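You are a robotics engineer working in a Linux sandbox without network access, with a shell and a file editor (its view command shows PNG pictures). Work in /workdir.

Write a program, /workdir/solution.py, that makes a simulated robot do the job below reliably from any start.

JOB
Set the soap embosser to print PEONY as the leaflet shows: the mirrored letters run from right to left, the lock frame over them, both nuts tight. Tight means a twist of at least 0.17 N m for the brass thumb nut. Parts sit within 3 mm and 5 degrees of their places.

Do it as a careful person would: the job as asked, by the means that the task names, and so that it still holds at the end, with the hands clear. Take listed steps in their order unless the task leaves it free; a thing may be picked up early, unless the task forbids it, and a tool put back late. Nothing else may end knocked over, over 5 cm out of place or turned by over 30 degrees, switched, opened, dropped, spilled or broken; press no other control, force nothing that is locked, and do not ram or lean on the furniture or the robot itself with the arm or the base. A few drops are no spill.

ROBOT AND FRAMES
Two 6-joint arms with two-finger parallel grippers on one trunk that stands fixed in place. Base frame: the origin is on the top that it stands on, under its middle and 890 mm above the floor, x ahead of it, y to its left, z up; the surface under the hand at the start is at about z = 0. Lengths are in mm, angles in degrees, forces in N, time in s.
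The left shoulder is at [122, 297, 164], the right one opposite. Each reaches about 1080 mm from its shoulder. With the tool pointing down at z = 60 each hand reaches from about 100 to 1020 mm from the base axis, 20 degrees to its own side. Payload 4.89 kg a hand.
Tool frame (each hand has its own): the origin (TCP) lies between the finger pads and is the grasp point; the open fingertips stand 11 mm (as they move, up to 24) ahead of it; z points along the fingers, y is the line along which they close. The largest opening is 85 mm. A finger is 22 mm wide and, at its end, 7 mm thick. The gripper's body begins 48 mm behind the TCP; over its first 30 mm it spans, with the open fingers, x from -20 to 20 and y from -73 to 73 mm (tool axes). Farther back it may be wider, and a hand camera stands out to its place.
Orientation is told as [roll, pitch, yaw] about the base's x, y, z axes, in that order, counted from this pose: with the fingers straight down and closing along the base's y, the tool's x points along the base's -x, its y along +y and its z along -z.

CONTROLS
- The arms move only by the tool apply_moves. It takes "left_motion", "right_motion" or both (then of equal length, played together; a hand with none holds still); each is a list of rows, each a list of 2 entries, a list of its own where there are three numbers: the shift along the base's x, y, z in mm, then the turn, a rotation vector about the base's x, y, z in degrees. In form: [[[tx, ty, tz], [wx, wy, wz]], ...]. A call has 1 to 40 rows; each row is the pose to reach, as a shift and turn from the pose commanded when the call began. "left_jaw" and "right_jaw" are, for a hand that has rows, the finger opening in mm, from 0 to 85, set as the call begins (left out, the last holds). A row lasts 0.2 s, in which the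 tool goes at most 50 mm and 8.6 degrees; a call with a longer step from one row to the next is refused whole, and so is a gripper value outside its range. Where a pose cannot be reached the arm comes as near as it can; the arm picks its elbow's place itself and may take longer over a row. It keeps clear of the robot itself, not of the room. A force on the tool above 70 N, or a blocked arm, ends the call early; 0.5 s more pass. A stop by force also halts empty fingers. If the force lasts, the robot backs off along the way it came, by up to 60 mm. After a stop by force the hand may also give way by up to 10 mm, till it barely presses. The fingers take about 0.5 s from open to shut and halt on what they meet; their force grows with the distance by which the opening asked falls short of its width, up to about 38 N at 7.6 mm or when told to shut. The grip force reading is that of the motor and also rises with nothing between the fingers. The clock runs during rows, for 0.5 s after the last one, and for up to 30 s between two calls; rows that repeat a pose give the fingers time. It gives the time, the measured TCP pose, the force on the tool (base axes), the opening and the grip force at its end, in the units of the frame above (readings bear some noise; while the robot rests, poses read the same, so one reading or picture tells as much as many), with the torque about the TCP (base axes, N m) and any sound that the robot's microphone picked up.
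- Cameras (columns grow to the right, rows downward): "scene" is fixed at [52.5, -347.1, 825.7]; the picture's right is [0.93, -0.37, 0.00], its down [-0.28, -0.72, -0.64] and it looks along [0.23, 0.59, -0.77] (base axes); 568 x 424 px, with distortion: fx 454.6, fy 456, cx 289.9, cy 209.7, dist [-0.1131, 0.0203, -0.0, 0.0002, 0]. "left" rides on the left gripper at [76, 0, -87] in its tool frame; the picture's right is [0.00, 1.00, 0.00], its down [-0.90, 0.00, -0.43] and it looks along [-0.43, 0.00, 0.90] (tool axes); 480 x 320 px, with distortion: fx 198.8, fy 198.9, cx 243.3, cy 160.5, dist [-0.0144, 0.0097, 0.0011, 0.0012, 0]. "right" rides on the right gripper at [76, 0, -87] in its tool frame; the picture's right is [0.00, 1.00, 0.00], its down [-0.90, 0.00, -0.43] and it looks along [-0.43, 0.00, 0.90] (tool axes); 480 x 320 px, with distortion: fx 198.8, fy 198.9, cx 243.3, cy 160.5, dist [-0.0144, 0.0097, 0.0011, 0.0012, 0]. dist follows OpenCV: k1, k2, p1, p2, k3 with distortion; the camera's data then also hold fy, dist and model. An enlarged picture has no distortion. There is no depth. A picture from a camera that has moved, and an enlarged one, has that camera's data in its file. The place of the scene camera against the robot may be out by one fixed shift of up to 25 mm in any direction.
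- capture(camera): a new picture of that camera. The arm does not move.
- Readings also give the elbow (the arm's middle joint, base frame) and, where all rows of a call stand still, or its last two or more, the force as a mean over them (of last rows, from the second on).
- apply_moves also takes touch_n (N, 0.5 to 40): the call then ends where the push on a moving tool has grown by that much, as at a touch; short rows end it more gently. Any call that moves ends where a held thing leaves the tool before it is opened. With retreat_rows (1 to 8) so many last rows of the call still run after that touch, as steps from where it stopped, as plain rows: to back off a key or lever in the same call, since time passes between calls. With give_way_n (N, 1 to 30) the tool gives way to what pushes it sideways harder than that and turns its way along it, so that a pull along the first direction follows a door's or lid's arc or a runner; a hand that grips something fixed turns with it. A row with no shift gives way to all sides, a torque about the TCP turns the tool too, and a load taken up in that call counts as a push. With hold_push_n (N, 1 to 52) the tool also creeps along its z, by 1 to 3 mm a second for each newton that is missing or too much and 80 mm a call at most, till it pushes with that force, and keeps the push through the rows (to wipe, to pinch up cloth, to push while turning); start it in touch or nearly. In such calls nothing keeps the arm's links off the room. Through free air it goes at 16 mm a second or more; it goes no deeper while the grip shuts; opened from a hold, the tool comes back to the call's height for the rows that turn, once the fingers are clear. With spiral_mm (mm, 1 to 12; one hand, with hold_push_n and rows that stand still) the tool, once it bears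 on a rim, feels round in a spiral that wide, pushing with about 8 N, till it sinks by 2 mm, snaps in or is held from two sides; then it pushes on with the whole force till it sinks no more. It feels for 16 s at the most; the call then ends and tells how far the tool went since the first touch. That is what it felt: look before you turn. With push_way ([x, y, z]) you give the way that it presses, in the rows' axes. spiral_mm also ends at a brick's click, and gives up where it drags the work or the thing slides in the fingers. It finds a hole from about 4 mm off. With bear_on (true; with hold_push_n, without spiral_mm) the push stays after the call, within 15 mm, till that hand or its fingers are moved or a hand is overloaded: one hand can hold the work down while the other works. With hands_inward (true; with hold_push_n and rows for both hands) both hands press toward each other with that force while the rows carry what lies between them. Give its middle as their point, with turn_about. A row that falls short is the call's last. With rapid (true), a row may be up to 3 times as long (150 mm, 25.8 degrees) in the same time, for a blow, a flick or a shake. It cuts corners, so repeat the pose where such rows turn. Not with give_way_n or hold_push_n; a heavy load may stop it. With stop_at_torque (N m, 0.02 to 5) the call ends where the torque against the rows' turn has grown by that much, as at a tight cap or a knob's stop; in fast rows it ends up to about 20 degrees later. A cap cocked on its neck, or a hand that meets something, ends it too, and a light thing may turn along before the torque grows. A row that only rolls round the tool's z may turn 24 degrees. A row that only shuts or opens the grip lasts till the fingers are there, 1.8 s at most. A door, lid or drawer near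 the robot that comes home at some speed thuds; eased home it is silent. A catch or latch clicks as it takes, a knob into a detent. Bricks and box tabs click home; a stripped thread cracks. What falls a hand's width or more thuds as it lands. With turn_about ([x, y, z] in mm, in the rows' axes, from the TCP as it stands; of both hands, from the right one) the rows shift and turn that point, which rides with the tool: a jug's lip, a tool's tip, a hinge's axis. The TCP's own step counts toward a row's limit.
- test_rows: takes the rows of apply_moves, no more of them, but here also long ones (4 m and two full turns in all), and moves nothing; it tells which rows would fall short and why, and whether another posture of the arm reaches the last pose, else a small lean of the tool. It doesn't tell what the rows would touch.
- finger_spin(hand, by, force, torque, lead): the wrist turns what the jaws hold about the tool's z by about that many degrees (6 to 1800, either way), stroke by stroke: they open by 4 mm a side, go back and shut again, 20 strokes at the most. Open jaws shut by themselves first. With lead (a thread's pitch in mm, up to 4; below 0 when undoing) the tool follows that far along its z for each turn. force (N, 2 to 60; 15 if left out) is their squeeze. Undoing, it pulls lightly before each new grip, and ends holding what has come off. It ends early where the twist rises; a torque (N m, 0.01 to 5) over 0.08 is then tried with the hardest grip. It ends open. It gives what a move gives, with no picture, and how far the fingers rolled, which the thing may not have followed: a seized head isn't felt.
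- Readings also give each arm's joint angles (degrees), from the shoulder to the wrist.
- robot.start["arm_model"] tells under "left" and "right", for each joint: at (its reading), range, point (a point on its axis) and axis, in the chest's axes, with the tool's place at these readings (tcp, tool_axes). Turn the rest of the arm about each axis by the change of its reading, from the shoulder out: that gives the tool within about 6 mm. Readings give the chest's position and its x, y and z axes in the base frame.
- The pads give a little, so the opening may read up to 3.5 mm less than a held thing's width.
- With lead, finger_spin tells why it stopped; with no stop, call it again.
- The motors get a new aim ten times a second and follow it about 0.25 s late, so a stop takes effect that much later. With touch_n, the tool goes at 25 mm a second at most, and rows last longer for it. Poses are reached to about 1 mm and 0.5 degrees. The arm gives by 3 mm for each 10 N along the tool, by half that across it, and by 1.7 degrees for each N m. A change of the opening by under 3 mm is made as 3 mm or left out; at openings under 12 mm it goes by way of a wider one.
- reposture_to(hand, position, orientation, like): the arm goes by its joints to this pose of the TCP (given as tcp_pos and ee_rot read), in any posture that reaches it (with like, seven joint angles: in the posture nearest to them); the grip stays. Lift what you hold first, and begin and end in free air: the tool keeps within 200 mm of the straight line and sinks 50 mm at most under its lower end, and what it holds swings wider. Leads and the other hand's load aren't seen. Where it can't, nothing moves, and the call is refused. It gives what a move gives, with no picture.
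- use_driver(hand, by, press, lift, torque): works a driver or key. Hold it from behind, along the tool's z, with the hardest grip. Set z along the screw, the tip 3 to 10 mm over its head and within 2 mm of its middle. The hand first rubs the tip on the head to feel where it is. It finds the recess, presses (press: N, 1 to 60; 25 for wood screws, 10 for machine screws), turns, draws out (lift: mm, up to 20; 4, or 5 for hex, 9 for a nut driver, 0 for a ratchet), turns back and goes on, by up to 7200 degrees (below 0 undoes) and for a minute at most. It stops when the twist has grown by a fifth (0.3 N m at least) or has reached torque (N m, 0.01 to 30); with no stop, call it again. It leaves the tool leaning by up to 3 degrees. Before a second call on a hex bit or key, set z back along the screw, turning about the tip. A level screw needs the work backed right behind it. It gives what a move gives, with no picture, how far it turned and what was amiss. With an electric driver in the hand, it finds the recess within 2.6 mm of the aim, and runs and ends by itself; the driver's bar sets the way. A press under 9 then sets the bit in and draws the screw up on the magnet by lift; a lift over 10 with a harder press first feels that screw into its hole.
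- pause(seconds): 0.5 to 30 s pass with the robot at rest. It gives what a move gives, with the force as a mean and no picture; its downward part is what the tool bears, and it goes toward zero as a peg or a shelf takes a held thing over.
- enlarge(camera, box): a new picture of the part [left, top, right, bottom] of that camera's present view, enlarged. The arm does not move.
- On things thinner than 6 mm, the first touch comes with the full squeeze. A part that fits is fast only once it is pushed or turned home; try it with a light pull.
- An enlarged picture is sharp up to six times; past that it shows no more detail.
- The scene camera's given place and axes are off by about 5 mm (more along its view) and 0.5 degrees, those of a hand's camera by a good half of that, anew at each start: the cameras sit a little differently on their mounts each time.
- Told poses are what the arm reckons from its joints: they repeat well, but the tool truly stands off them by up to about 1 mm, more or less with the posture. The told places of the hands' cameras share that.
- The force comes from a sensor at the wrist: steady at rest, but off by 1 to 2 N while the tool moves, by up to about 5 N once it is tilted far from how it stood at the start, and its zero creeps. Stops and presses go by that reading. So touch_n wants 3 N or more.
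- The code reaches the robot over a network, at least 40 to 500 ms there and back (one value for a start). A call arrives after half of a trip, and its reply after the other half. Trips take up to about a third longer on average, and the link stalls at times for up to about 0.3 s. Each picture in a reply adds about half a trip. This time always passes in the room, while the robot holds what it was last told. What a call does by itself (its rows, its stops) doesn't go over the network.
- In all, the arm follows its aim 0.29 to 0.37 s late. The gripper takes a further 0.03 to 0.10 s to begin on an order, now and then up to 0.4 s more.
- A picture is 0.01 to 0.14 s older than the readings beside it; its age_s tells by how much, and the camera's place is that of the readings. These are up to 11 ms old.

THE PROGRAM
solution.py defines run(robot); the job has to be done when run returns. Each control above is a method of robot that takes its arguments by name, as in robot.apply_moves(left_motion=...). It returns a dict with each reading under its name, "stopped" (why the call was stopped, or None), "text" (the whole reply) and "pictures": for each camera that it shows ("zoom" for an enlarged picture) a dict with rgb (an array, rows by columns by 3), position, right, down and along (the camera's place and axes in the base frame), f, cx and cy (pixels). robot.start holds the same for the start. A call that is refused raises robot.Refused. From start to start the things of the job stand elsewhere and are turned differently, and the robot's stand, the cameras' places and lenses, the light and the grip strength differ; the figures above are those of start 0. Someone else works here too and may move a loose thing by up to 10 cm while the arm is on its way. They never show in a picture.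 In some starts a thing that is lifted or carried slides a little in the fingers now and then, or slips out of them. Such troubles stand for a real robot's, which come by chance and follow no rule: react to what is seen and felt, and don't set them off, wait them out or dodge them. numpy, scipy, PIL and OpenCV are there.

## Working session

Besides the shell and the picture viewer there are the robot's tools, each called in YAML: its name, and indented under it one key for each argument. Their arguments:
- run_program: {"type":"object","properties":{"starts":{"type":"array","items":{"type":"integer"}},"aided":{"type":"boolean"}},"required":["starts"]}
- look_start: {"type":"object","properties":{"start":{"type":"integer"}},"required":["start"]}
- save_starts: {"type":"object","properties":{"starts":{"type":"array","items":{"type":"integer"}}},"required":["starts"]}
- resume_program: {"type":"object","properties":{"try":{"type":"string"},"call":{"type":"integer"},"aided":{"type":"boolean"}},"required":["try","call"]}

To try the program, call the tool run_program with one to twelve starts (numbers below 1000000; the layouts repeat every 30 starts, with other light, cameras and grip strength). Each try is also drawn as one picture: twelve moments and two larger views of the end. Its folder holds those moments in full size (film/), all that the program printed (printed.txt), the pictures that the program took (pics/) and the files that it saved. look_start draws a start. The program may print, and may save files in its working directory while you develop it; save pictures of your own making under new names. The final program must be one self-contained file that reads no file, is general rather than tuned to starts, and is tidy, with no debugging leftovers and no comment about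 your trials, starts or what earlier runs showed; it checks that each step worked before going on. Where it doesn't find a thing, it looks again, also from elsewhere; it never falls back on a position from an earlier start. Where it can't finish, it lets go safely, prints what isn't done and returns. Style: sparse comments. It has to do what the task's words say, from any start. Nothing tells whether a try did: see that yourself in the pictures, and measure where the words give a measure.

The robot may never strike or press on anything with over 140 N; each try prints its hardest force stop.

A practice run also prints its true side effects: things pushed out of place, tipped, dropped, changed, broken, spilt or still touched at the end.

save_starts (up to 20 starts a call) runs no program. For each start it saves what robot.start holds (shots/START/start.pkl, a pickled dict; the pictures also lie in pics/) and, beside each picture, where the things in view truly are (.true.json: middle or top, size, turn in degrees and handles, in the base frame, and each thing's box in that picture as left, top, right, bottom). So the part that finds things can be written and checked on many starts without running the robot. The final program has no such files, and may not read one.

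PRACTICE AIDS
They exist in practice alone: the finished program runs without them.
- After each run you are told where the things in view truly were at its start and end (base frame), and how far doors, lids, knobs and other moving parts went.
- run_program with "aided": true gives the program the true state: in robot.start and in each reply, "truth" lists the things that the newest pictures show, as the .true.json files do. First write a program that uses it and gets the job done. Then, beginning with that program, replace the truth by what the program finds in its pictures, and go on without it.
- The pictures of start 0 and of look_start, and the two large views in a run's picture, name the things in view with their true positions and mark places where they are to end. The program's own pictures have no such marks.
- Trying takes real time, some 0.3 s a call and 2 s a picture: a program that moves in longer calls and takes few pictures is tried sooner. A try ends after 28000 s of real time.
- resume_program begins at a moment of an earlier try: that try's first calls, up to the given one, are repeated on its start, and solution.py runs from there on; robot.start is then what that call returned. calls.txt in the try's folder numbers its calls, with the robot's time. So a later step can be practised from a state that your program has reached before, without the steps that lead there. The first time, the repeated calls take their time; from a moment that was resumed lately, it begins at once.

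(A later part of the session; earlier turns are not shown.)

View /workdir/pics/m.png

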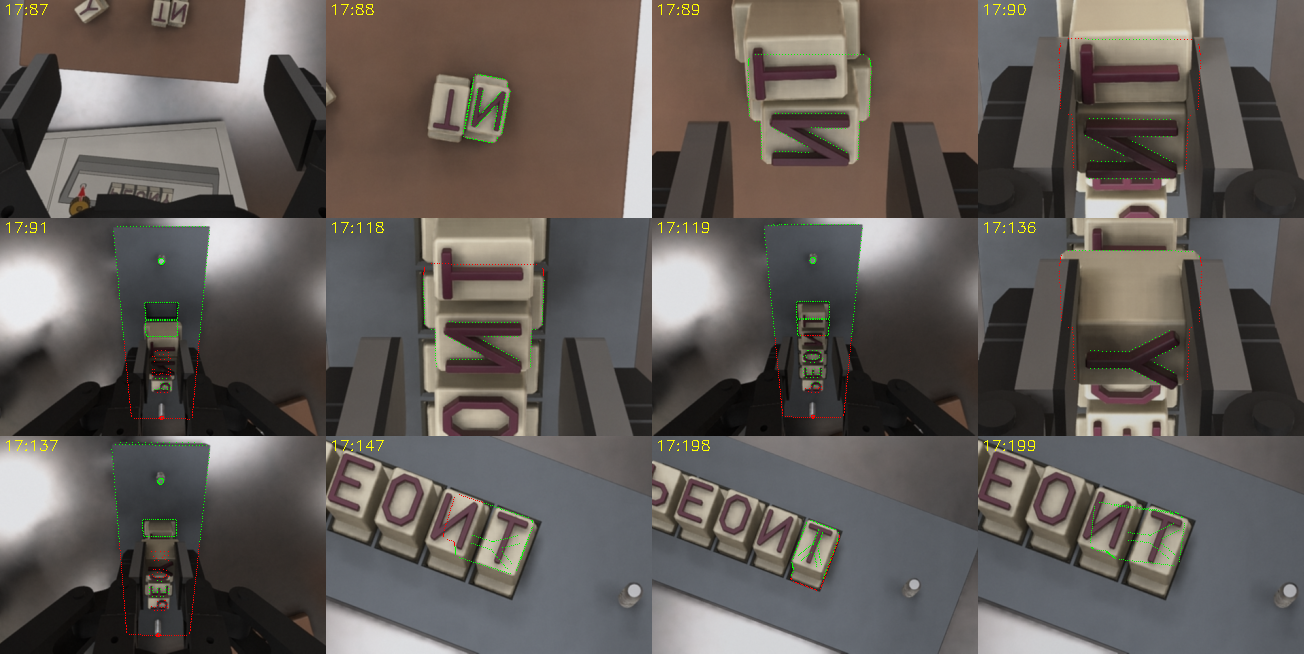

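```bash
cd /workdir; ls; wc -l dev/*.py final_v1.py; cat build.py; cat dev/ed.py
```

```text
build.py
dev
dev_bak1
dev_bak2
dev_bak3
dev_bak4
dev_bak5
dev_bak6
dev_bak7
final_v1.py
lay.py
mont.py
pics
runs
shots
solution.py
start0
    24 dev/bench.py
    26 dev/bench_make.py
    21 dev/clear.py
    50 dev/core0.py
    28 dev/e1.py
    23 dev/e2.py
    27 dev/e3.py
    32 dev/e4.py
    20 dev/e5.py
     5 dev/ed.py
    15 dev/holds.py
    17 dev/m1.py
    11 dev/m2.py
    33 dev/m3.py
    87 dev/m4.py
    15 dev/ms.py
    15 dev/off.py
   283 dev/p1_model.py
   274 dev/p2_vision.py
   176 dev/p3_hand.py
   728 dev/p4_job.py
    63 dev/p5_debug.py
    19 dev/sh.py
     8 dev/show.py
    32 dev/t1.py
    11 dev/t10.py
    15 dev/t11.py
    30 dev/t12.py
     5 dev/t13.py
     6 dev/t14.py
     3 dev/t15.py
    13 dev/t16.py
    29 dev/t2.py
     5 dev/t3.py
    31 dev/t4.py
    16 dev/t5.py
     8 dev/t6.py
    19 dev/t7.py
     5 dev/t8.py
    15 dev/t9.py
   100 dev/v0.py
    21 dev/x_dead.py
    27 dev/x_drop.py
    22 dev/x_reach.py
    27 dev/x_res.py
    20 dev/x_side.py
    18 dev/x_tq.py
  1331 final_v1.py
  3809 total
import re,sys
final='final' in sys.argv
src=''.join(open(f'/workdir/dev/{p}.py').read().rstrip('\n')+'\n\n' for p in ('p1_model','p2_vision','p3_hand','p4_job')).rstrip('\n')+'\n'
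if final: src=re.sub(r'^ *#D .*\n','',src,flags=re.M)
else:
    src=re.sub(r'^( *)#D ',r'\1',src,flags=re.M)+open('/workdir/dev/p5_debug.py').read()
    for f in sys.argv[1:]: src+='\n'+open(f).read()
compile(src,'solution.py','exec')
open('/workdir/solution.py','w').write(src); print(len(src.split('\n')),'lines')
def sub(f,a,b,n=1):
    s=open(f).read(); assert s.count(a)==n,(f,a,s.count(a)); open(f,'w').write(s.replace(a,b))
def between(f,a,b,new):
    s=open(f).read(); i=s.index(a); j=s.index(b,i); open(f,'w').write(s[:i]+new+s[j:])
p1,p2,p3,p4=[f'/workdir/dev/{p}.py' for p in ('p1_model','p2_vision','p3_hand','p4_job')]
```

```bash
cd /workdir; cat dev/p4_job.py
```

```text
# ---------------------------------------------------------------- parts

LEVEL, LEANING = (3, 3, 0.15, 0.01, 0.01, 3), (3, 3, 5, 8, 8, 3)
LEANS = [(0, 0)] + [(k * a, k * b) for k in (1, -1) for a, b in ((8, 0), (22, 0), (0, 13), (0, 33))]
CLEAR_Z, CARRY_Z = 100.0, 50.0
TORQUE, LEAST_TORQUE = 0.26, 0.2


class Part:
    """A loose part: how it looks, how it is gripped, and where it was last seen (T)."""

    T, fallen, length = None, (), None
    rests, rests_on_base = (BOARD_TOP, 0.0), (BASE_TOP,)
    grip_x, grip_y, grip_yaws, aside, asides = 0.0, 0.0, (0, 180), 0, (0,)
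    first_turn, slack, wary, lying, doubted = 0, 2.5, 0, False, False

    def variant(self, **changes):
        other = copy(self)
        vars(other).update(changes)
        return other

    def holds(self):
        """Its grips, each as a cost and a variant of the part: as usual, off centre, and across its length."""
        kinds = [self]
        if self.length:
            kinds.append(self.variant(width=self.length, opening=self.length + 10, grip_x=0, grip_yaws=(90, 270)))
        return [(i + abs(a) ** 0.5 / 2, kind.variant(aside=a)) for i, kind in enumerate(kinds) for a in self.asides]

    def fitting_holds(self):
        return self.holds()

    def grip_pose(self, yaw=0, lean=0):
        tips = pose(self.grip_x, self.grip_y, self.tips + max(0, lean) / 10, yaw) @ pose(self.aside, pitch=lean)
        return tips @ pose(z=fingertip(self.width))

    def hover(self, T, grip):
        """The hand's pose for a last look at the part at T. It never leans so as to lower the camera."""
        over = pose(*apply(T, [self.grip_x, self.grip_y, self.top + 14]), yaw_of(T) + yaw_of(grip))
        return over @ pose(self.aside, pitch=max(0, lean_of(grip))) @ pose(z=fingertip(self.width))

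    def view(self, hand, T, margin):
        return hand.look(T, self.half[0] + margin, self.half[1] + margin, self.top)

    def settle(self, view, guess):
        """The best level fit near guess over the heights at which it may rest: (pose, support)."""
        top, fits = guess[:3, 3] + [0, 0, self.top], []
        for z in self.rests + self.rests_on_base:
            place = guess[:3, 3] + (view.eye - top) * (z - guess[2, 3]) / (view.eye - top)[2]
            T, score = fit([view], self.model, pose(*place, yaw_of(guess)), LEVEL, (3, 1.5, 0.8, 0.4))
            over_base = hidden(place + [0, 0, 1], place * [[1, 1, 0]], view.solids)[0]
            fits.append((T, score if over_base == (z in self.rests_on_base) else 0.7 * score))
        return self.checked(view, *max(fits, key=lambda f: f[1] - self.wary * min(f[0][2, 3], BOARD_TOP)))

    def leaning(self, view, T, pitch, roll):
        """The level pose T tipped up, with its top still on the same line of sight."""
        top = raised(T, self.top)
        ray = view.eye - top[:3, 3]
        rise = abs(np.sin(np.radians([pitch, roll]))) @ self.half
        return pose(*ray * rise / ray[2]) @ top @ pose(pitch=pitch, roll=roll) @ pose(z=-self.top)

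    def locate(self, view, guess):
        """As settle, but it may lie some way off the guess, or lean on something."""
        level = [self.settle(view, guess)]
        if level[0][1] < 0.8:
            others = self.spot(view, guess[:3, 3], (self.half[0] + 20,) * 2)
            level += [self.settle(view, self.turned_like(T, guess)) for T in others]
        if best(level)[1] > 0.7:
            return best(level)
        starts = [guess] + [self.leaning(view, T, *lean) for T in (level[0][0], best(level)[0]) for lean in LEANS]
        fits = [fit([view], self.model, T, LEANING, (4, 2.5, 1.5, 0.8, 0.4)) for T in starts]
        fits.append(fit([view], self.model, best(fits)[0], LEANING))
        T, score = best((T, score * (T[2, 2] > 0.7 and -1 < T[2, 3] < 45)) for T, score in fits)
        return best(level + [self.checked(view, T, score - (0.2 if self.lying else 0.1)), self.settle(view, T)])

    def checked(self, view, T, score):
        covered = hidden(view.eye, apply(T, self.model(apply(inv(T), view.eye))[:, :3]), view.solids).mean()
        return T, score if score > 0.4 and covered < 0.5 and self.is_at(view, T) else 0.3 * score

    def spot_by_colour(self, view, centre, half):
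        return []

    def is_at(self, view, T):
        """A second test, where the edges alone could be those of something else."""
        return True

    def is_in(self, seat):
        distance, angle = apart(self.turned_like(self.T, seat), seat)
        return distance < 3 and angle < 4 and not self.doubted

    def turned_like(self, T, other):
        return min((T @ pose(yaw=turn) for turn in self.turns), key=lambda U: apart(U, other)[1])


class Fallen(Part):
    """Stands in for a part that has fallen over.

    R is the part's pose in a level frame in which the fingers close along y and the part's top points
    to -x or down. Taken with the hand leaning one way and set down leaning the other, it turns up.
    """

    half, slack, lying = (14, 14), 8, True
    wary = 0.012  # in doubt it is taken to lie low, as the fingers feel the ground but not a miss

    def __init__(self, R, size, grip_x, tips, turns=(0,)):
        self.R, self.grip_x, self.tips, self.turns = R, grip_x, tips, turns
        self.length, self.width, self.top = size
        self.opening = self.width + 10

    def model(self, eye):
        return moved(self.R, self.outline(apply(inv(self.R), eye)))


class FallenBlock(Fallen):
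    """A block on its side or its head: plain cream on top, and with paint at the letter's end only."""

    sure, asides, outline = 0.6, (0, 7, -7), staticmethod(block_outline)

    def spot(self, view, centre, half):
        edges = self.model(np.array([0.0, 0.0, 1e4]))
        edges[:, 2] = edges[:, 2].mean()
        guesses = search(view, edges, centre, half, 1.0, range(0, 360 // len(self.turns), 8), 4)
        fits = [self.settle(view, T @ pose(yaw=turn)) for T in guesses for turn in (0, 180)]
        return [T for T, _ in sorted(fits, key=lambda f: -f[1])[:3]]

    def is_at(self, view, T):
        face, block = T @ pose(z=self.top), T @ self.R
        rgb = cv2.blur(view.flatten(face, self.length / 2 - 4.5, self.width / 2 - 3, 0.5)[0], (3, 3))
        plain = (abs(view.tint(rgb) - BLOCK_TINT) < (0.12, 0.13)).all(2) | (rgb[..., 0] > GLARE)
        if plain.mean() < 0.75 or rgb.mean() < SHADE or paint_share(view, face, 5.5, 5.5) > 0.03:
            return False
        if apply(inv(block), view.eye)[2] < LETTER_TOP / 2:
            return paint_share(view, block @ pose(z=-1), 5.5, 8) < 0.1
        return (view.cream(view.flatten(block @ pose(z=LETTER_TOP), 5.5, 8, 0.5)[0]) < 0.3).mean() > 0.1


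class FallenNut(Fallen):
    """A nut on its side or its head. The knurl misleads a search by edges, so its colour is used."""

    sure, outline = 0.6, staticmethod(nut_outline)

    def spot(self, view, centre, half):
        blobs = spot_colour(view, centre, half, brass)[:2]
        return [T @ pose(yaw=yaw) for T in blobs for yaw in range(0, 360 // len(self.turns), 20)]

    def is_at(self, view, T):
        return brass(view.flatten(raised(T, self.top / 2), 6, 6, 1.0)[0]).mean() > 0.4


class Block(Part):
    half, top = (BLOCK_X, FOOT_Y), LETTER_TOP
    length, width, opening, tips = 13.5, 19, 27, 10.0
    grip_x, asides = -3.0, (0, 7, -7)
    rim, side, droop = BASE_TOP - 1, 270, 0.1
    sure, certain = 0.55, 0.55
    rests_on_base = (BASE_TOP, POCKET_FLOOR)
    boxes = staticmethod(block_boxes)

    def __init__(self, letter):
        self.letter, self.name, self.model = letter, f"letter {letter}", block_model(letter)
        self.turns = (0, 180) if letter in SAME_UPSIDE_DOWN else (0,)
        self.seat = pocket(letter) if letter in WORD else None
        self.fallen = [FallenBlock(pose(13, 0, BLOCK_X, 0, -90), (26, 19, 2 * BLOCK_X), -5, 5.5),
                       FallenBlock(pose(13, 0, 14.1, 0, -101.5) @ pose(yaw=90), (27, 13.5, 26), -2, 10),
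                       FallenBlock(pose(0, 0, LETTER_TOP, 0, 180), (13.5, 26, LETTER_TOP), -3, 16, (0, 180))]

    def fitting_holds(self):
        """Only this grip, a little off centre, keeps the fingers clear of the letter set before."""
        return [(0, self)]

    def spot_by_colour(self, view, centre, half):
        return spot_colour(view, centre, half, view.cream)

    def spot(self, view, centre, half):
        return [T for _, letter, T in spot_letters(view, centre, half) if letter == self.letter]

    def is_at(self, view, T):
        below = apply(T, [0, 0, BODY_TOP]) - [0, 0, BODY_TOP]
        score, letter, read = read_letter(view, below)
        #D log('   read', letter, score, inv(T) @ read)
        distance, angle = apart(self.turned_like(read, T), pose(*below, yaw_of(T)))
        return score > 0.6 and letter == self.letter and distance < 3 and angle < 15


class Frame(Part):
    name, half, top = "lock frame", (92, 20), FRAME_TOP
    width, opening, tips = 40, 50, 1.0
    turns, asides = (0, 180), (0, 15, -15, 35, -35)
    rim, side, droop = POCKET_FLOOR + BODY_TOP, -280, 1.0
    sure, certain = 0.5, 0.5
    rests, rests_on_base = (RAIL_TOP, BOARD_TOP, 0.0), (FRAME_SEAT, POCKET_FLOOR + LETTER_TOP)
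    model, boxes, seat = staticmethod(frame_model), staticmethod(frame_boxes), pose(z=FRAME_SEAT)

    def holds(self):
        """It can also be taken by one of the bars beside its window."""
        bars = [(3, self.variant(width=9, opening=19, grip_y=y)) for y in (15.2, -15.2)]
        return super().holds() + bars

    def fitting_holds(self):
        return super().holds() if abs(self.T[2, 1]) < 0.17 else []

    def spot(self, view, centre, half):
        return search(view, FRAME_EDGES, centre, half, 1.5, range(0, 180, 3))


class Nut(Part):
    half, top = (NUT_RADIUS, NUT_RADIUS), NUT_TOP
    width, opening, tips = 24, 33, 5.0
    turns, grip_yaws, first_turn = range(0, 360, 20), range(0, 360, 45), 140
    rim, side, droop = STUD_TOP, -280, 0.1
    sure, certain = 0.65, 0.85
    rests_on_base = (BASE_TOP, FRAME_SEAT + FRAME_TOP)
    model, boxes = staticmethod(nut_model), staticmethod(nut_boxes)

    def __init__(self, end):
        self.name, self.height = f"nut at the {WORD[0 if end > 0 else -1]} end", 0.0
        self.seat = pose(x=end * STUD_X, z=FRAME_SEAT + FRAME_TOP)
        self.fallen = [FallenNut(pose(0, 0, NUT_TOP, 0, 180), (None, 24, NUT_TOP), 0, 5, range(0, 360, 30)),
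                       FallenNut(pose(9.75, 0, 12.3, 0, -90), (NUT_TOP, 24, 24.5), -1.5, 8)]

    def spot_by_colour(self, view, centre, half):
        return spot_colour(view, centre, half, brass)

    def spot(self, view, centre, half):
        return [T for T in search(view, NUT_EDGES, centre, half, 1.0, [0], 6) if self.settle(view, T)[1] > 0.4]

    def is_in(self, seat):
        return norm((self.T - seat)[:2, 3]) < 6


# ---------------------------------------------------------------- the job

class Job:
    def __init__(self, robot):
        readings = dict(robot.start)
        self.robot, self.hands = robot, [Hand(robot, side, readings) for side in ("right", "left")]
        self.hand, self.base, self.built = self.hands[0], None, Assembly()
        self.blocks, self.frame, self.nuts = [Block(c) for c in WORD], Frame(), [Nut(1), Nut(-1)]
        self.to_tighten = self.nuts + self.nuts[:1]
        self.lost_at = None
        self.dead_ends = []  # fallen parts that were seen but could not be taken
        self.blocked = []  # grips at which the hand met something beside the part

    def use(self, hand):
        """The other arm waits high up, out of the way."""
        for other in self.hands:
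            if other is not hand:
                other.park()
        self.hand = hand
        return hand

    # Looking

    def stations(self, near, shift):
        """Takes a camera to places straight over the work area, the nearest first."""
        for step in (0, -200, 200, -400, 400, -600, 600, -800, 800):
            y = near + shift + step
            if -520 < y < 570:
                hand = self.use(self.hand if self.hand.sign * y > -150 else self.hands[int(y > 0)])
                hand.travel(pose(370, y, 170, 0, 25), CLEAR_Z, jaw=85)
                yield hand, y

    def find_base(self):
        for shift in (0, 100):
            for hand, y in self.stations(0, shift):
                view = hand.look(pose(300, y), 250, 300)
                for guess in search(view, BASE_EDGES, [300, y, 0], (220, 300), 2.0, range(-180, 0, 3), 2):
                    close = hand.look(guess, 125, 45, STUD_TOP)
                    sigma = (5, 5, 0.15 if hand.calibrated else 6, 0.01, 0.01, 4)
                    T, score = best(fit_base(close, self.built.model, guess @ pose(yaw=turn), sigma)
                                    for turn in ((0, 180) if self.built.letters else (0,)))
                    #D log('base', score, guess, T); show(close, self.built.model, T)
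                    if score > 0.5:
                        self.base = pose(*T[:2, 3], 0, yaw_of(T))
                        return
        raise Trouble("the embosser base was not found")

    def calibrate(self, hand):
        """Learns how the hand's camera truly sits from views of the base."""
        self.use(hand)
        views, easy = [], hand.easy_yaw(self.base[:2, 3])
        for z, yaw in ((190, 0), (100, -100), (100, 0), (65, 50), (100, 100)):
            hand.travel(pose(*self.base[:2, 3], z, 0.5 * easy + yaw), CLEAR_Z - 35, jaw=85)
            views.append(hand.look(self.base, 106, 41, STUD_TOP))
        lens, base, score = calibrate(views, self.built.model, self.base)
        #D log('calibrated', hand.side, lens, base, score); [show(v, self.built.model, base) for v in views]
        if score < 0.55:
            self.base = None
            raise Trouble("the views of the base did not agree")
        hand.grey = hand.grey + np.median([v.tint(v.colour(raised(base, BASE_TOP), 95, 30)) for v in views], axis=0)
        hand.lens, hand.calibrated, self.base = lens, True, base

    def vantage(self, hand, above, more=()):
        """The pose near this one from which the base shows best around the point below it."""
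        def merit(T):
            camera = T @ hand.camera
            edges = moved(self.base, self.built.model(apply(inv(self.base), camera[:3, 3])))
            blockers, overhang = finger_boxes(T, hand.gap) + list(more), 0
            if hand.part:
                blockers += hand.part.boxes(T @ hand.held)
                overhang = max(0, T[0, 3] + abs((T @ hand.held)[0, 0]) * hand.part.half[0] - 440)
            q = apply(inv(camera), edges[:, :3])
            seen = ~hidden(camera[:3, 3], edges[:, :3], blockers) & (abs(q[:, :2]) < q[:, 2:] * [1.1, 0.7]).all(1)
            weight = seen * np.exp(-norm(edges[:, :2] - above[:2, 3], axis=1) / 80)
            least = np.linalg.eigvalsh(edges[:, 6:8].T @ (weight[:, None] * edges[:, 6:8]))[0]
            return np.sqrt(max(least, 0)) - hand.strain(T) - overhang / 5 - apart(T, above)[0] / 50
        turn = pose(yaw=yaw_of(above))
< truncated lines 308-411 >
....strain(put) + self.hindrance(take)
                total += 1.5 * (hand is not self.hand) + 0.3 * (grip[0, 0] < 0) - T[2, 1] * kind.grip_y
                room = WRIST_RANGE + wrap(yaw_of(put) - hand.easy_yaw(put[:2, 3]))
                if total < 100 and room > kind.first_turn:
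                    options.append((total, kind, hand, T, grip, goal))
        for cost, kind, hand, T, grip, goal in sorted(options, key=lambda o: o[0]):
            take, put = T @ grip, goal @ grip
            alike = [apart(take, A)[1] < 20 and apart(put, B)[1] < 20 for other, A, B in refused if other is hand]
            if any(alike) or len(alike) > 15:
                continue
            margin = pose(-4, 0, -5) @ take
            if self.use(hand).reaches(kind.hover(T, grip), take, margin, raised(take, 50), raised(put, 40), put):
                #D log('grip', hand.side, cost, take, put, kind.width, kind.aside)
                kind.T = T
                return kind, hand, grip, goal
            #D log('refused', hand.side, cost, take, put)
            refused.append((hand, take, put))
        return None

    def pick(self, part, hand, grip):
        """Takes and lifts the part; False if the hand meets something on the way down."""
        for height in (CLEAR_Z, 0, 0):
            hand.travel(part.hover(part.T, grip), height, jaw=part.opening)
            view = self.close_view(hand, part, part.T, 9)
            T, score = part.locate(view, part.T)
            #D log('hover', T, score); show(view, part.model, T)
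            if score < part.sure - 0.05:
                raise Trouble("it is not where it was")
            off, part.T = apart(T, part.T)[0], T
            if off < 3:
                break
        take, above = part.T @ grip, part.top - part.tips
        hand.move(raised(take, above + 8), raised(take, above + 6))
        if hand.feel(raised(take, 5), 3) or hand.feel(take, 1.5):
            if hand.place[2] > take[2, 3] + 3.5:
                #D log('BLOCKED', hand.place[2] - take[2, 3])
                self.blocked.append(take)
                hand.rise(CLEAR_Z - 20)
                return False
            hand.move(raised(hand.T, 1))
        #D log('at grasp', inv(take) @ hand.T)
        hand.grip(0)
        if abs(hand.gap - part.width) > part.slack:
            self.blocked.append(take)
            hand.grip(part.opening)
            raise Trouble("the fingers did not close on it")
        hand.part, hand.held, self.blocked, self.dead_ends = part, inv(grip), [], []
        hand.held[[0, 2], 3] = (inv(hand.T) @ part.T)[[0, 2], 3]
        #D log('held', hand.gap, hand.held)
        hand.lift(max(CARRY_Z, part.T[2, 3] + 20))
        return True

    def take(self, part, ways):
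        """Picks the part up in the easiest of the ways that works; returns that way's goal, or None."""
        for _ in range(8):
            choice = self.choose_grip(part, ways)
            if choice is None:
                break
            kind, hand, grip, goal = choice
            if self.pick(kind, hand, grip):
                return goal
            part.T = kind.T
        return None

    def swing(self, hand, goal):
        """A long part is turned near the robot, clear of what stands at the back."""
        stops = []
        if hand.part.half[0] > 50 and apart(hand.T, goal)[1] > 10:
            stops = [pose(x=min(0, 290 - T[0, 3])) @ T for T in (hand.T, goal)]
        hand.move(*stops, goal)

    def release(self, hand):
        part, hand.part = hand.part, None
        hand.grip(part.opening)

    def set_down(self, hand, goal):
        """Sets the held part on whatever is at goal, and takes the hand up."""
        hand.lift(CARRY_Z)
        put = goal @ inv(hand.held)
        over = pose(*put[:2, 3], max(hand.place[2], put[2, 3] + 30), yaw_of(put), np.clip(lean_of(put), 0, 25))
        self.swing(hand, over)
        hand.move(raised(put, 30), raised(put, 12))
        hand.feel(raised(put, -22), 1.5, force=4)
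        #D log('set down', hand.T @ hand.held, hand.gap)
        if hand.place[2] > put[2, 3] + 5 and goal is not hand.part.T:
            raise Trouble("there was no room to set it down")
        self.release(hand)
        hand.move(raised(hand.T, 45), raised(over, 20))

    def shift(self, part):
        """Takes a part to empty ground, turning it up on the way if it has fallen over."""
        spots = self.clear_spots(self.hand, part)
        ways = [(20 * crowd + 4 + cost + lean / 8, kind, lean, T)
                for (crowd, T), (cost, kind), lean in product(spots, part.holds(), (0, 25, 40))]
        if part.lying:
            righting = pose(z=14, pitch=85) @ pose(z=-part.top / 2)
            ways += [(20 * crowd, part.variant(grip_yaws=(0,)), -25, T @ righting) for crowd, T in spots]
        self.dead_ends.append((part, part.T))
        goal = self.take(part, ways)
        if goal is None:
            self.blocked = []
            raise Trouble("the fingers cannot get at it")
        self.set_down(self.hand, goal)
        self.lost_at = goal[:2, 3]

    def fetch(self, part):
        """Picks the part up with a grip that can take it to its seat; False if it is there already."""
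        for _ in range(5):
            found, seat = self.find(part), self.base @ part.seat
            if found is part:
                if part.is_in(seat):
                    return False
                if self.take(part, [(cost, kind, 0, seat) for cost, kind in part.fitting_holds()]) is not None:
                    return True
            self.shift(found)
        raise Trouble("it could not be brought into a good position")

    # Fitting

    def check_hold(self, hand):
        """Measures how the part sits in the fingers: about as it was taken, or slid straight down."""
        part, T = hand.part, hand.T
        view, fits = part.view(hand, T @ hand.held, 7), [(hand.held, 0.38)]
        shifts = [(x, 0) for x in np.linspace(-2.4, 2.4, 7)] + [(0, z) for z in range(-8, -1)]
        for (x, z), y in product(shifts, (-1.2, 0, 1.2)):
            sigma = (0.3, 0.5, 1, part.droop, part.droop, 0.5) if z else (0.7, 0.5, 0.05, part.droop, part.droop, 0.7)
            found, score = fit([view], part.model, T @ pose(x, y, z) @ hand.held, sigma, (1, 0.5, 0.3))
            held = inv(T) @ found
            fits.append((held, score - 0.12 * (z < 0) - 0.015 * norm((held - hand.held)[:2, 3]) ** 2))
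        #D log('check_hold', hand.gap, (best(fits)[0] - hand.held)[:3, 3], *best(fits)); show(view, part.model, T @ best(fits)[0])
        hand.held = best(fits)[0]

    def carry(self, hand):
        """Takes the part near its seat, to where the base shows well, and measures both."""
        seat = self.base @ hand.part.seat
        self.swing(hand, self.vantage(hand, raised(seat, CARRY_Z - seat[2, 3]) @ inv(hand.held)))
        self.check_hold(hand)
        return self.sight_base(hand) @ hand.part.seat

    def height(self, hand, seat):
        return (hand.T @ hand.held - seat)[2, 3]

    def lower(self, hand, seat):
        """Brings the held part over its seat and down until it touches."""
        part = hand.part
        rim = part.rim - part.seat[2, 3]
        hand.lift(CARRY_Z - 3)
        above = raised(seat, CARRY_Z - seat[2, 3]) @ inv(hand.held)
        hand.move(above)
        hand.square_up(above, 0.25 if part.half[0] > 50 else 0.8)
        gain = 1.0
        for height in (7, 5.8, 4.6, 3.4, 2.2):
            miss = (seat - hand.T @ hand.held)[:3, 3]
            if height < 7 and norm(miss[:2]) < 0.35:
                break
            if hand.feel(pose(*miss * [gain, gain, 1] + [0, 0, rim + height]) @ hand.T, 2):
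                return
            gain = 0.5
        hand.feel(raised(hand.T, -self.height(hand, seat) - 2), 1)
        #D log('lowered', inv(seat) @ hand.T @ hand.held, hand.reading('force'))

    def seated(self, hand, seat):
        return self.height(hand, seat) < 3

    def caught(self, hand, seat):
        """Gives a nut its first turn and tries it with a light pull."""
        if self.height(hand, seat) > STUD_TOP - seat[2, 3] + 4:
            return False
        start = hand.T
        turns = [seat @ pose(yaw=a) @ inv(seat) @ start for a in np.linspace(0, -hand.part.first_turn, 21)]
        hand.play([hand.place_of(T) for T in turns[1:]], hold_push_n=4)
        #D log('turned', inv(seat) @ hand.T @ hand.held, hand.reading('force'), hand.readings['stopped'])
        holds = hand.feel(raised(hand.T, 5), 1, force=3)
        #D log('pulled', holds, inv(seat) @ hand.T @ hand.held, hand.reading('force'))
        if not holds:
            hand.move(raised(start, 5))
            hand.feel(raised(start, -3), 1)
        return holds

    def insert(self, hand, is_home):
        for _ in range(3):
            seat = self.carry(hand)
            self.lower(hand, seat)
            if is_home(hand, seat):
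                return
            touch = hand.place[2]
            hand.play([hand.place] * 3, hold_push_n=8, spiral_mm=2.5)
            #D log('spiral', inv(seat) @ hand.T @ hand.held, hand.reading('force'), hand.readings['stopped'])
            if is_home(hand, seat) or touch - hand.place[2] > hand.part.rim - seat[2, 3] - 1.7:
                return
            hand.lift(CARRY_Z)
        raise Trouble("it did not go in")

    def gauge(self, hand, part, sigma, heights=(0,)):
        """Where a part that has been let go sits against its seat, and the support for that."""
        new = part.boxes(self.base @ part.seat)
        hand.rise(CLEAR_Z - 20)
        view = part.view(hand, self.base @ part.seat, 12)
        hand.move(self.vantage(hand, hand.T, new))
        seat = self.sight_base(hand, new) @ part.seat
        view.solids = [] if part in self.nuts else self.built.solids(self.base)
        T, score = best(fit([view], part.model, raised(seat, z), sigma) for z in heights)
        #D log('gauge', part.name, inv(seat) @ T, score); show(view, part.model, T)
        return inv(seat) @ T, score

    def place(self, part):
        if self.fetch(part):
            self.insert(self.hand, self.seated)
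            self.release(self.hand)
        off, score = self.gauge(self.hand, part, (1, 1, 0.3, 0.3, 0.3, 2))
        part.doubted = score < part.sure or norm(off[:3, 3]) > 2
        if part.doubted:
            raise Trouble("it does not sit in its place")
        if part is self.frame:
            self.built.frame = part.seat @ pose(*off[:2, 3], 0, yaw_of(off))
        else:
            self.built.letters.append(part.letter)

    def start_nut(self, nut):
        if self.fetch(nut):
            self.insert(self.hand, self.caught)
            self.release(self.hand)
        nut.height = 5.0
        self.built.nuts.append(nut)

    def gauge_nut(self, hand, nut):
        """Measures how high the nut stands on its stud; returns its pose."""
        off, score = self.gauge(hand, nut, (0.5, 0.5, 3, 0.3, 0.3, 0.01), (0, 3, 6))
        if score < 0.3:
            self.built.nuts.remove(nut)
        if score < nut.sure - 0.1:
            raise Trouble("it does not show clearly on its stud")
        nut.height = off[2, 3]
        return self.base @ nut.seat @ pose(*off[:3, 3])

    def run_down(self, hand):
        """Turns the nut between the fingers until it stops; returns the twist that was reached."""
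        twist, force = 0.0, 20
        for _ in range(5):
            why = hand.call("finger_spin", hand=hand.side, by=1800, force=force, torque=TORQUE, lead=THREAD)["stopped"]
            #D log('spin', hand.T, hand.readings['fingers rolled'], why)
            if not why:
                continue
            told = re.search(r"([\d.]+) N m", why)
            twist = TORQUE if "torque asked" in why else float(told[1]) if told else 0.0
            if twist >= TORQUE or force > 20:
                break
            force = 40
        return twist

    def tighten(self, nut):
        """A nut that fails goes to the back of the queue, so that the other one gets its turn."""
        self.to_tighten.append(self.to_tighten.pop(0))
        seat = self.base @ nut.seat
        grips = [(hand, pose(*seat[:3, 3], yaw) @ nut.grip_pose()) for hand in self.hands for yaw in range(0, 360, 30)]
        hand, grip = min(grips, key=lambda g: g[0].strain(g[1]) + 1.5 * (g[0] is not self.hand))
        self.use(hand).travel(raised(grip, 30), CLEAR_Z - 20, jaw=nut.opening)
        grip = pose(*self.gauge_nut(hand, nut)[:3, 3], yaw_of(grip)) @ nut.grip_pose()
        hand.move(raised(grip, 25), raised(grip, 13))
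        if hand.feel(grip, 2):
            raise Trouble("the fingers met something on the way down")
        twist = self.run_down(hand)
        self.gauge_nut(hand, nut)
        if twist < LEAST_TORQUE:
            raise Trouble("it did not come tight")
        if nut.height > 3:
            raise Trouble("it is stiff, but not down on the frame")
        self.to_tighten.pop()

    # The whole

    def steps_left(self):
        built = self.built
        steps = [(f"calibrating the {h.side} camera", self.calibrate, h) for h in self.hands if not h.calibrated]
        steps += [(f"setting the {b.name}", self.place, b) for b in self.blocks if b.letter not in built.letters]
        steps += [("laying the lock frame", self.place, self.frame)] * (built.frame is None)
        steps += [(f"starting the {n.name}", self.start_nut, n) for n in self.nuts if n not in built.nuts]
        return steps + [(f"tightening the {n.name}", self.tighten, n) for n in self.to_tighten]

    def clear(self):
        """Puts a part that is still held back where it was taken, and raises the hand."""
        if self.hand.part:
            self.set_down(self.hand, self.hand.part.T)
        self.hand.rise(CLEAR_Z - 20)

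    def work(self):
        failures = Counter()
        while self.steps_left() and max(failures.values(), default=0) < 9:
            name, step, subject = self.steps_left()[0]
            try:
                self.clear()
                if self.base is None:
                    self.find_base()
                step(subject)
                self.lost_at = None
                #D state(self)
            except (Trouble, self.robot.Refused) as trouble:
                print(f"While {name}: {trouble}")
                #D show(self.hand.look(pose(*self.hand.place[:2]), 120, 120), frame_model, pose(z=-1000))
                failures[name] += 3 if isinstance(trouble, Missing) else 1
                self.lost_at = self.hand.place[:2]

    def finish(self):
        for last_step in (self.clear, self.hand.park):
            try:
                last_step()
            except (Trouble, self.robot.Refused) as trouble:
                print(f"While clearing the hands: {trouble}")
        left = dict.fromkeys(name for name, _, _ in self.steps_left())
        print("Not done: " + "; ".join(left) if left else f"The embosser is set to {WORD} and both nuts are tight.")


def run(robot):
    job = Job(robot)
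    try:
        job.work()
    finally:
        job.finish()
```

```bash
cd /workdir; sed -n 305,415p dev/p4_job.py
```

```text
            least = np.linalg.eigvalsh(edges[:, 6:8].T @ (weight[:, None] * edges[:, 6:8]))[0]
            return np.sqrt(max(least, 0)) - hand.strain(T) - overhang / 5 - apart(T, above)[0] / 50
        turn = pose(yaw=yaw_of(above))
        return max((pose(*apply(turn, [x, y, 0])) @ above for x in (0, 30, 60) for y in (-45, 0, 45)), key=merit)

    def sight_base(self, hand, more=()):
        """Measures the base from where the hand is."""
        view = hand.look(self.base, 104, 39, STUD_TOP)
        view.blockers += list(more) + (hand.part.boxes(hand.T @ hand.held) if hand.part else [])
        T, score = fit_base(view, self.built.model, self.base, LEVEL)
        #D log('sight_base', T, score); show(view, self.built.model, T)
        if score < (0.3 if apart(T, self.base)[0] < 2 else 0.45):
            self.base = None
            raise Trouble("the base is not where it was")
        self.base = pose(*T[:2, 3], 0, yaw_of(T))
        return T

    def close_view(self, hand, part, T, margin):
        view = part.view(hand, T, margin)
        view.solids = self.built.solids(self.base)
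        return view

    def identify(self, hand, part, guess):
        """The part as it shows in a close view: itself, its stand-in if it has fallen over, or None."""
        view, found = self.close_view(hand, part, guess, 22), [(0, None)]
        for kind in (part, *part.fallen):
            kind.T, score = kind.locate(view, guess)
            #D log('identify', part.name, (part, *part.fallen).index(kind), kind.T, score, 'vetoed' * bool(score > kind.sure and self.ruled_out(view, kind)))
            if score > kind.sure and not self.ruled_out(view, kind):
                found.append((score - kind.sure, kind))
            if kind is part and score > part.certain:
                break
        kind = max(found, key=lambda f: f[0])[1]
        #D show(view, (kind or part).model, (kind or part).T)
        return kind

    def ruled_out(self, view, kind):
        """Whether this is a part fitted already, a dead end, half out of view, or a block that only seems to lie."""
        upright = [self.base @ pocket(c) for c in self.built.letters]
        fitted = upright + [self.base @ nut.seat for nut in self.built.nuts]
        if kind is not self.frame and any(norm((T - kind.T)[:2, 3]) < 6 for T in fitted):
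            return True
        if not kind.lying:
            return False
        if sum(other is kind and apart(kind.T, T)[0] < 15 for other, T in self.dead_ends) > 2:
            return True
        if view.sees(apply(kind.T, list(product((-12, 12), (-12, 12), (0, kind.top))))).mean() < 0.7:
            return True
        fits = [Block(letter).settle(view, T) for _, letter, T in spot_letters(view, kind.T[:3, 3], (30, 30))]
        upright += [T for T, score in fits if score > 0.7]
        beyond = 2 * apply(kind.T, [[0, 0, kind.top]]) - view.eye
        return hidden(view.eye, beyond, [b for T in upright for b in block_boxes(T)])[0]

    def find(self, part):
        """Looks where the part was lost or is likely to be, then farther off, then again more thoroughly."""
        wide, lost = part.half[0], self.lost_at is not None
        near, seat = self.lost_at if lost else self.base[:2, 3] + [0, part.side], self.base @ part.seat
        for shift in (0, 100):
            for hand, y in self.stations(near[1], shift):
                thorough = shift or lost and abs(y - near[1]) < 250
                guesses, others = [], []
                for x in (305, 170, 430) if thorough else (305,):
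                    centre = [x, y, part.rests[0]]
                    view = hand.look(pose(*centre), 90 + wide, 125 + wide)
                    guesses += part.spot(view, centre, (100 + wide, 140 + wide))
                    if thorough:
                        others += part.spot_by_colour(view, centre, (72, 130))
                others = sorted(others, key=lambda T: norm(T[:2, 3] - near))[:12]
                if thorough and abs(y - seat[1, 3]) < 130:
                    guesses.insert(0, seat)
                for guess in guesses + others:
                    found = self.identify(hand, part, guess)
                    if found:
                        return found
        self.dead_ends = []
        raise Missing("it was not found")

    def clear_spots(self, hand, part):
        """Poses on empty ground with room for the part and a leaning hand along their x, the emptiest first."""
        centre, spots = [280, np.clip(hand.place[1], -300, 350), 15], []
        busy, points = clutter(hand.look(pose(*centre), 130, 250), centre, (130, 260), 2.0)
        near_base = (abs(apply(inv(self.base), points)[..., :2]) < [145, 80]).all(2)
        outside = (abs(points[..., :2] - centre[:2]) > [90, 150]).any(2)
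        things = np.clip(cv2.blur(busy, (13, 13)) / 0.4, 0, 1) ** 2
        behind = max(10, int(part.half[0] / 2) + 4)
        for yaw, anchor in ((90, behind), (-90, 60)):
            cost = cv2.dilate(things, np.ones((behind + 61, 41)), anchor=(20, anchor)) / 3
            cost += 3 * cv2.blur(busy, (23, 23)) + near_base + outside
            spots += [(cost[p], pose(*points[p][:2], BOARD_TOP, yaw)) for p in peaks(-cost, 21, 3, -1)]
        #D log('spots', *[a for s in sorted(spots, key=lambda s: s[0]) for a in s])
        return sorted(spots, key=lambda s: s[0])

    # Taking and setting down

    def hindrance(self, take):
        """The cost of a grip that is like one at which the hand met something."""
        near = [apart(take, other) for other in self.blocked]
        return sum(100 if d < 4 and a < 20 else 3 * (d < 12) * np.cos(np.radians(a)) ** 2 for d, a in near)

    def choose_grip(self, part, ways):
        """The easiest of the ways (cost, variant, lean, goal) within reach: variant, hand, grip and goal."""
        options, refused = [], []
        for (cost, kind, lean, goal), hand, turn in product(ways, self.hands, part.turns):
            for yaw in kind.grip_yaws:
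                T, grip = part.T @ pose(yaw=turn), kind.grip_pose(yaw, lean)
                take, put = T @ grip, goal @ grip
                total = cost + hand.strain(take) + hand.strain(put) + self.hindrance(take)
                total += 1.5 * (hand is not self.hand) + 0.3 * (grip[0, 0] < 0) - T[2, 1] * kind.grip_y
                room = WRIST_RANGE + wrap(yaw_of(put) - hand.easy_yaw(put[:2, 3]))
                if total < 100 and room > kind.first_turn:
                    options.append((total, kind, hand, T, grip, goal))
```

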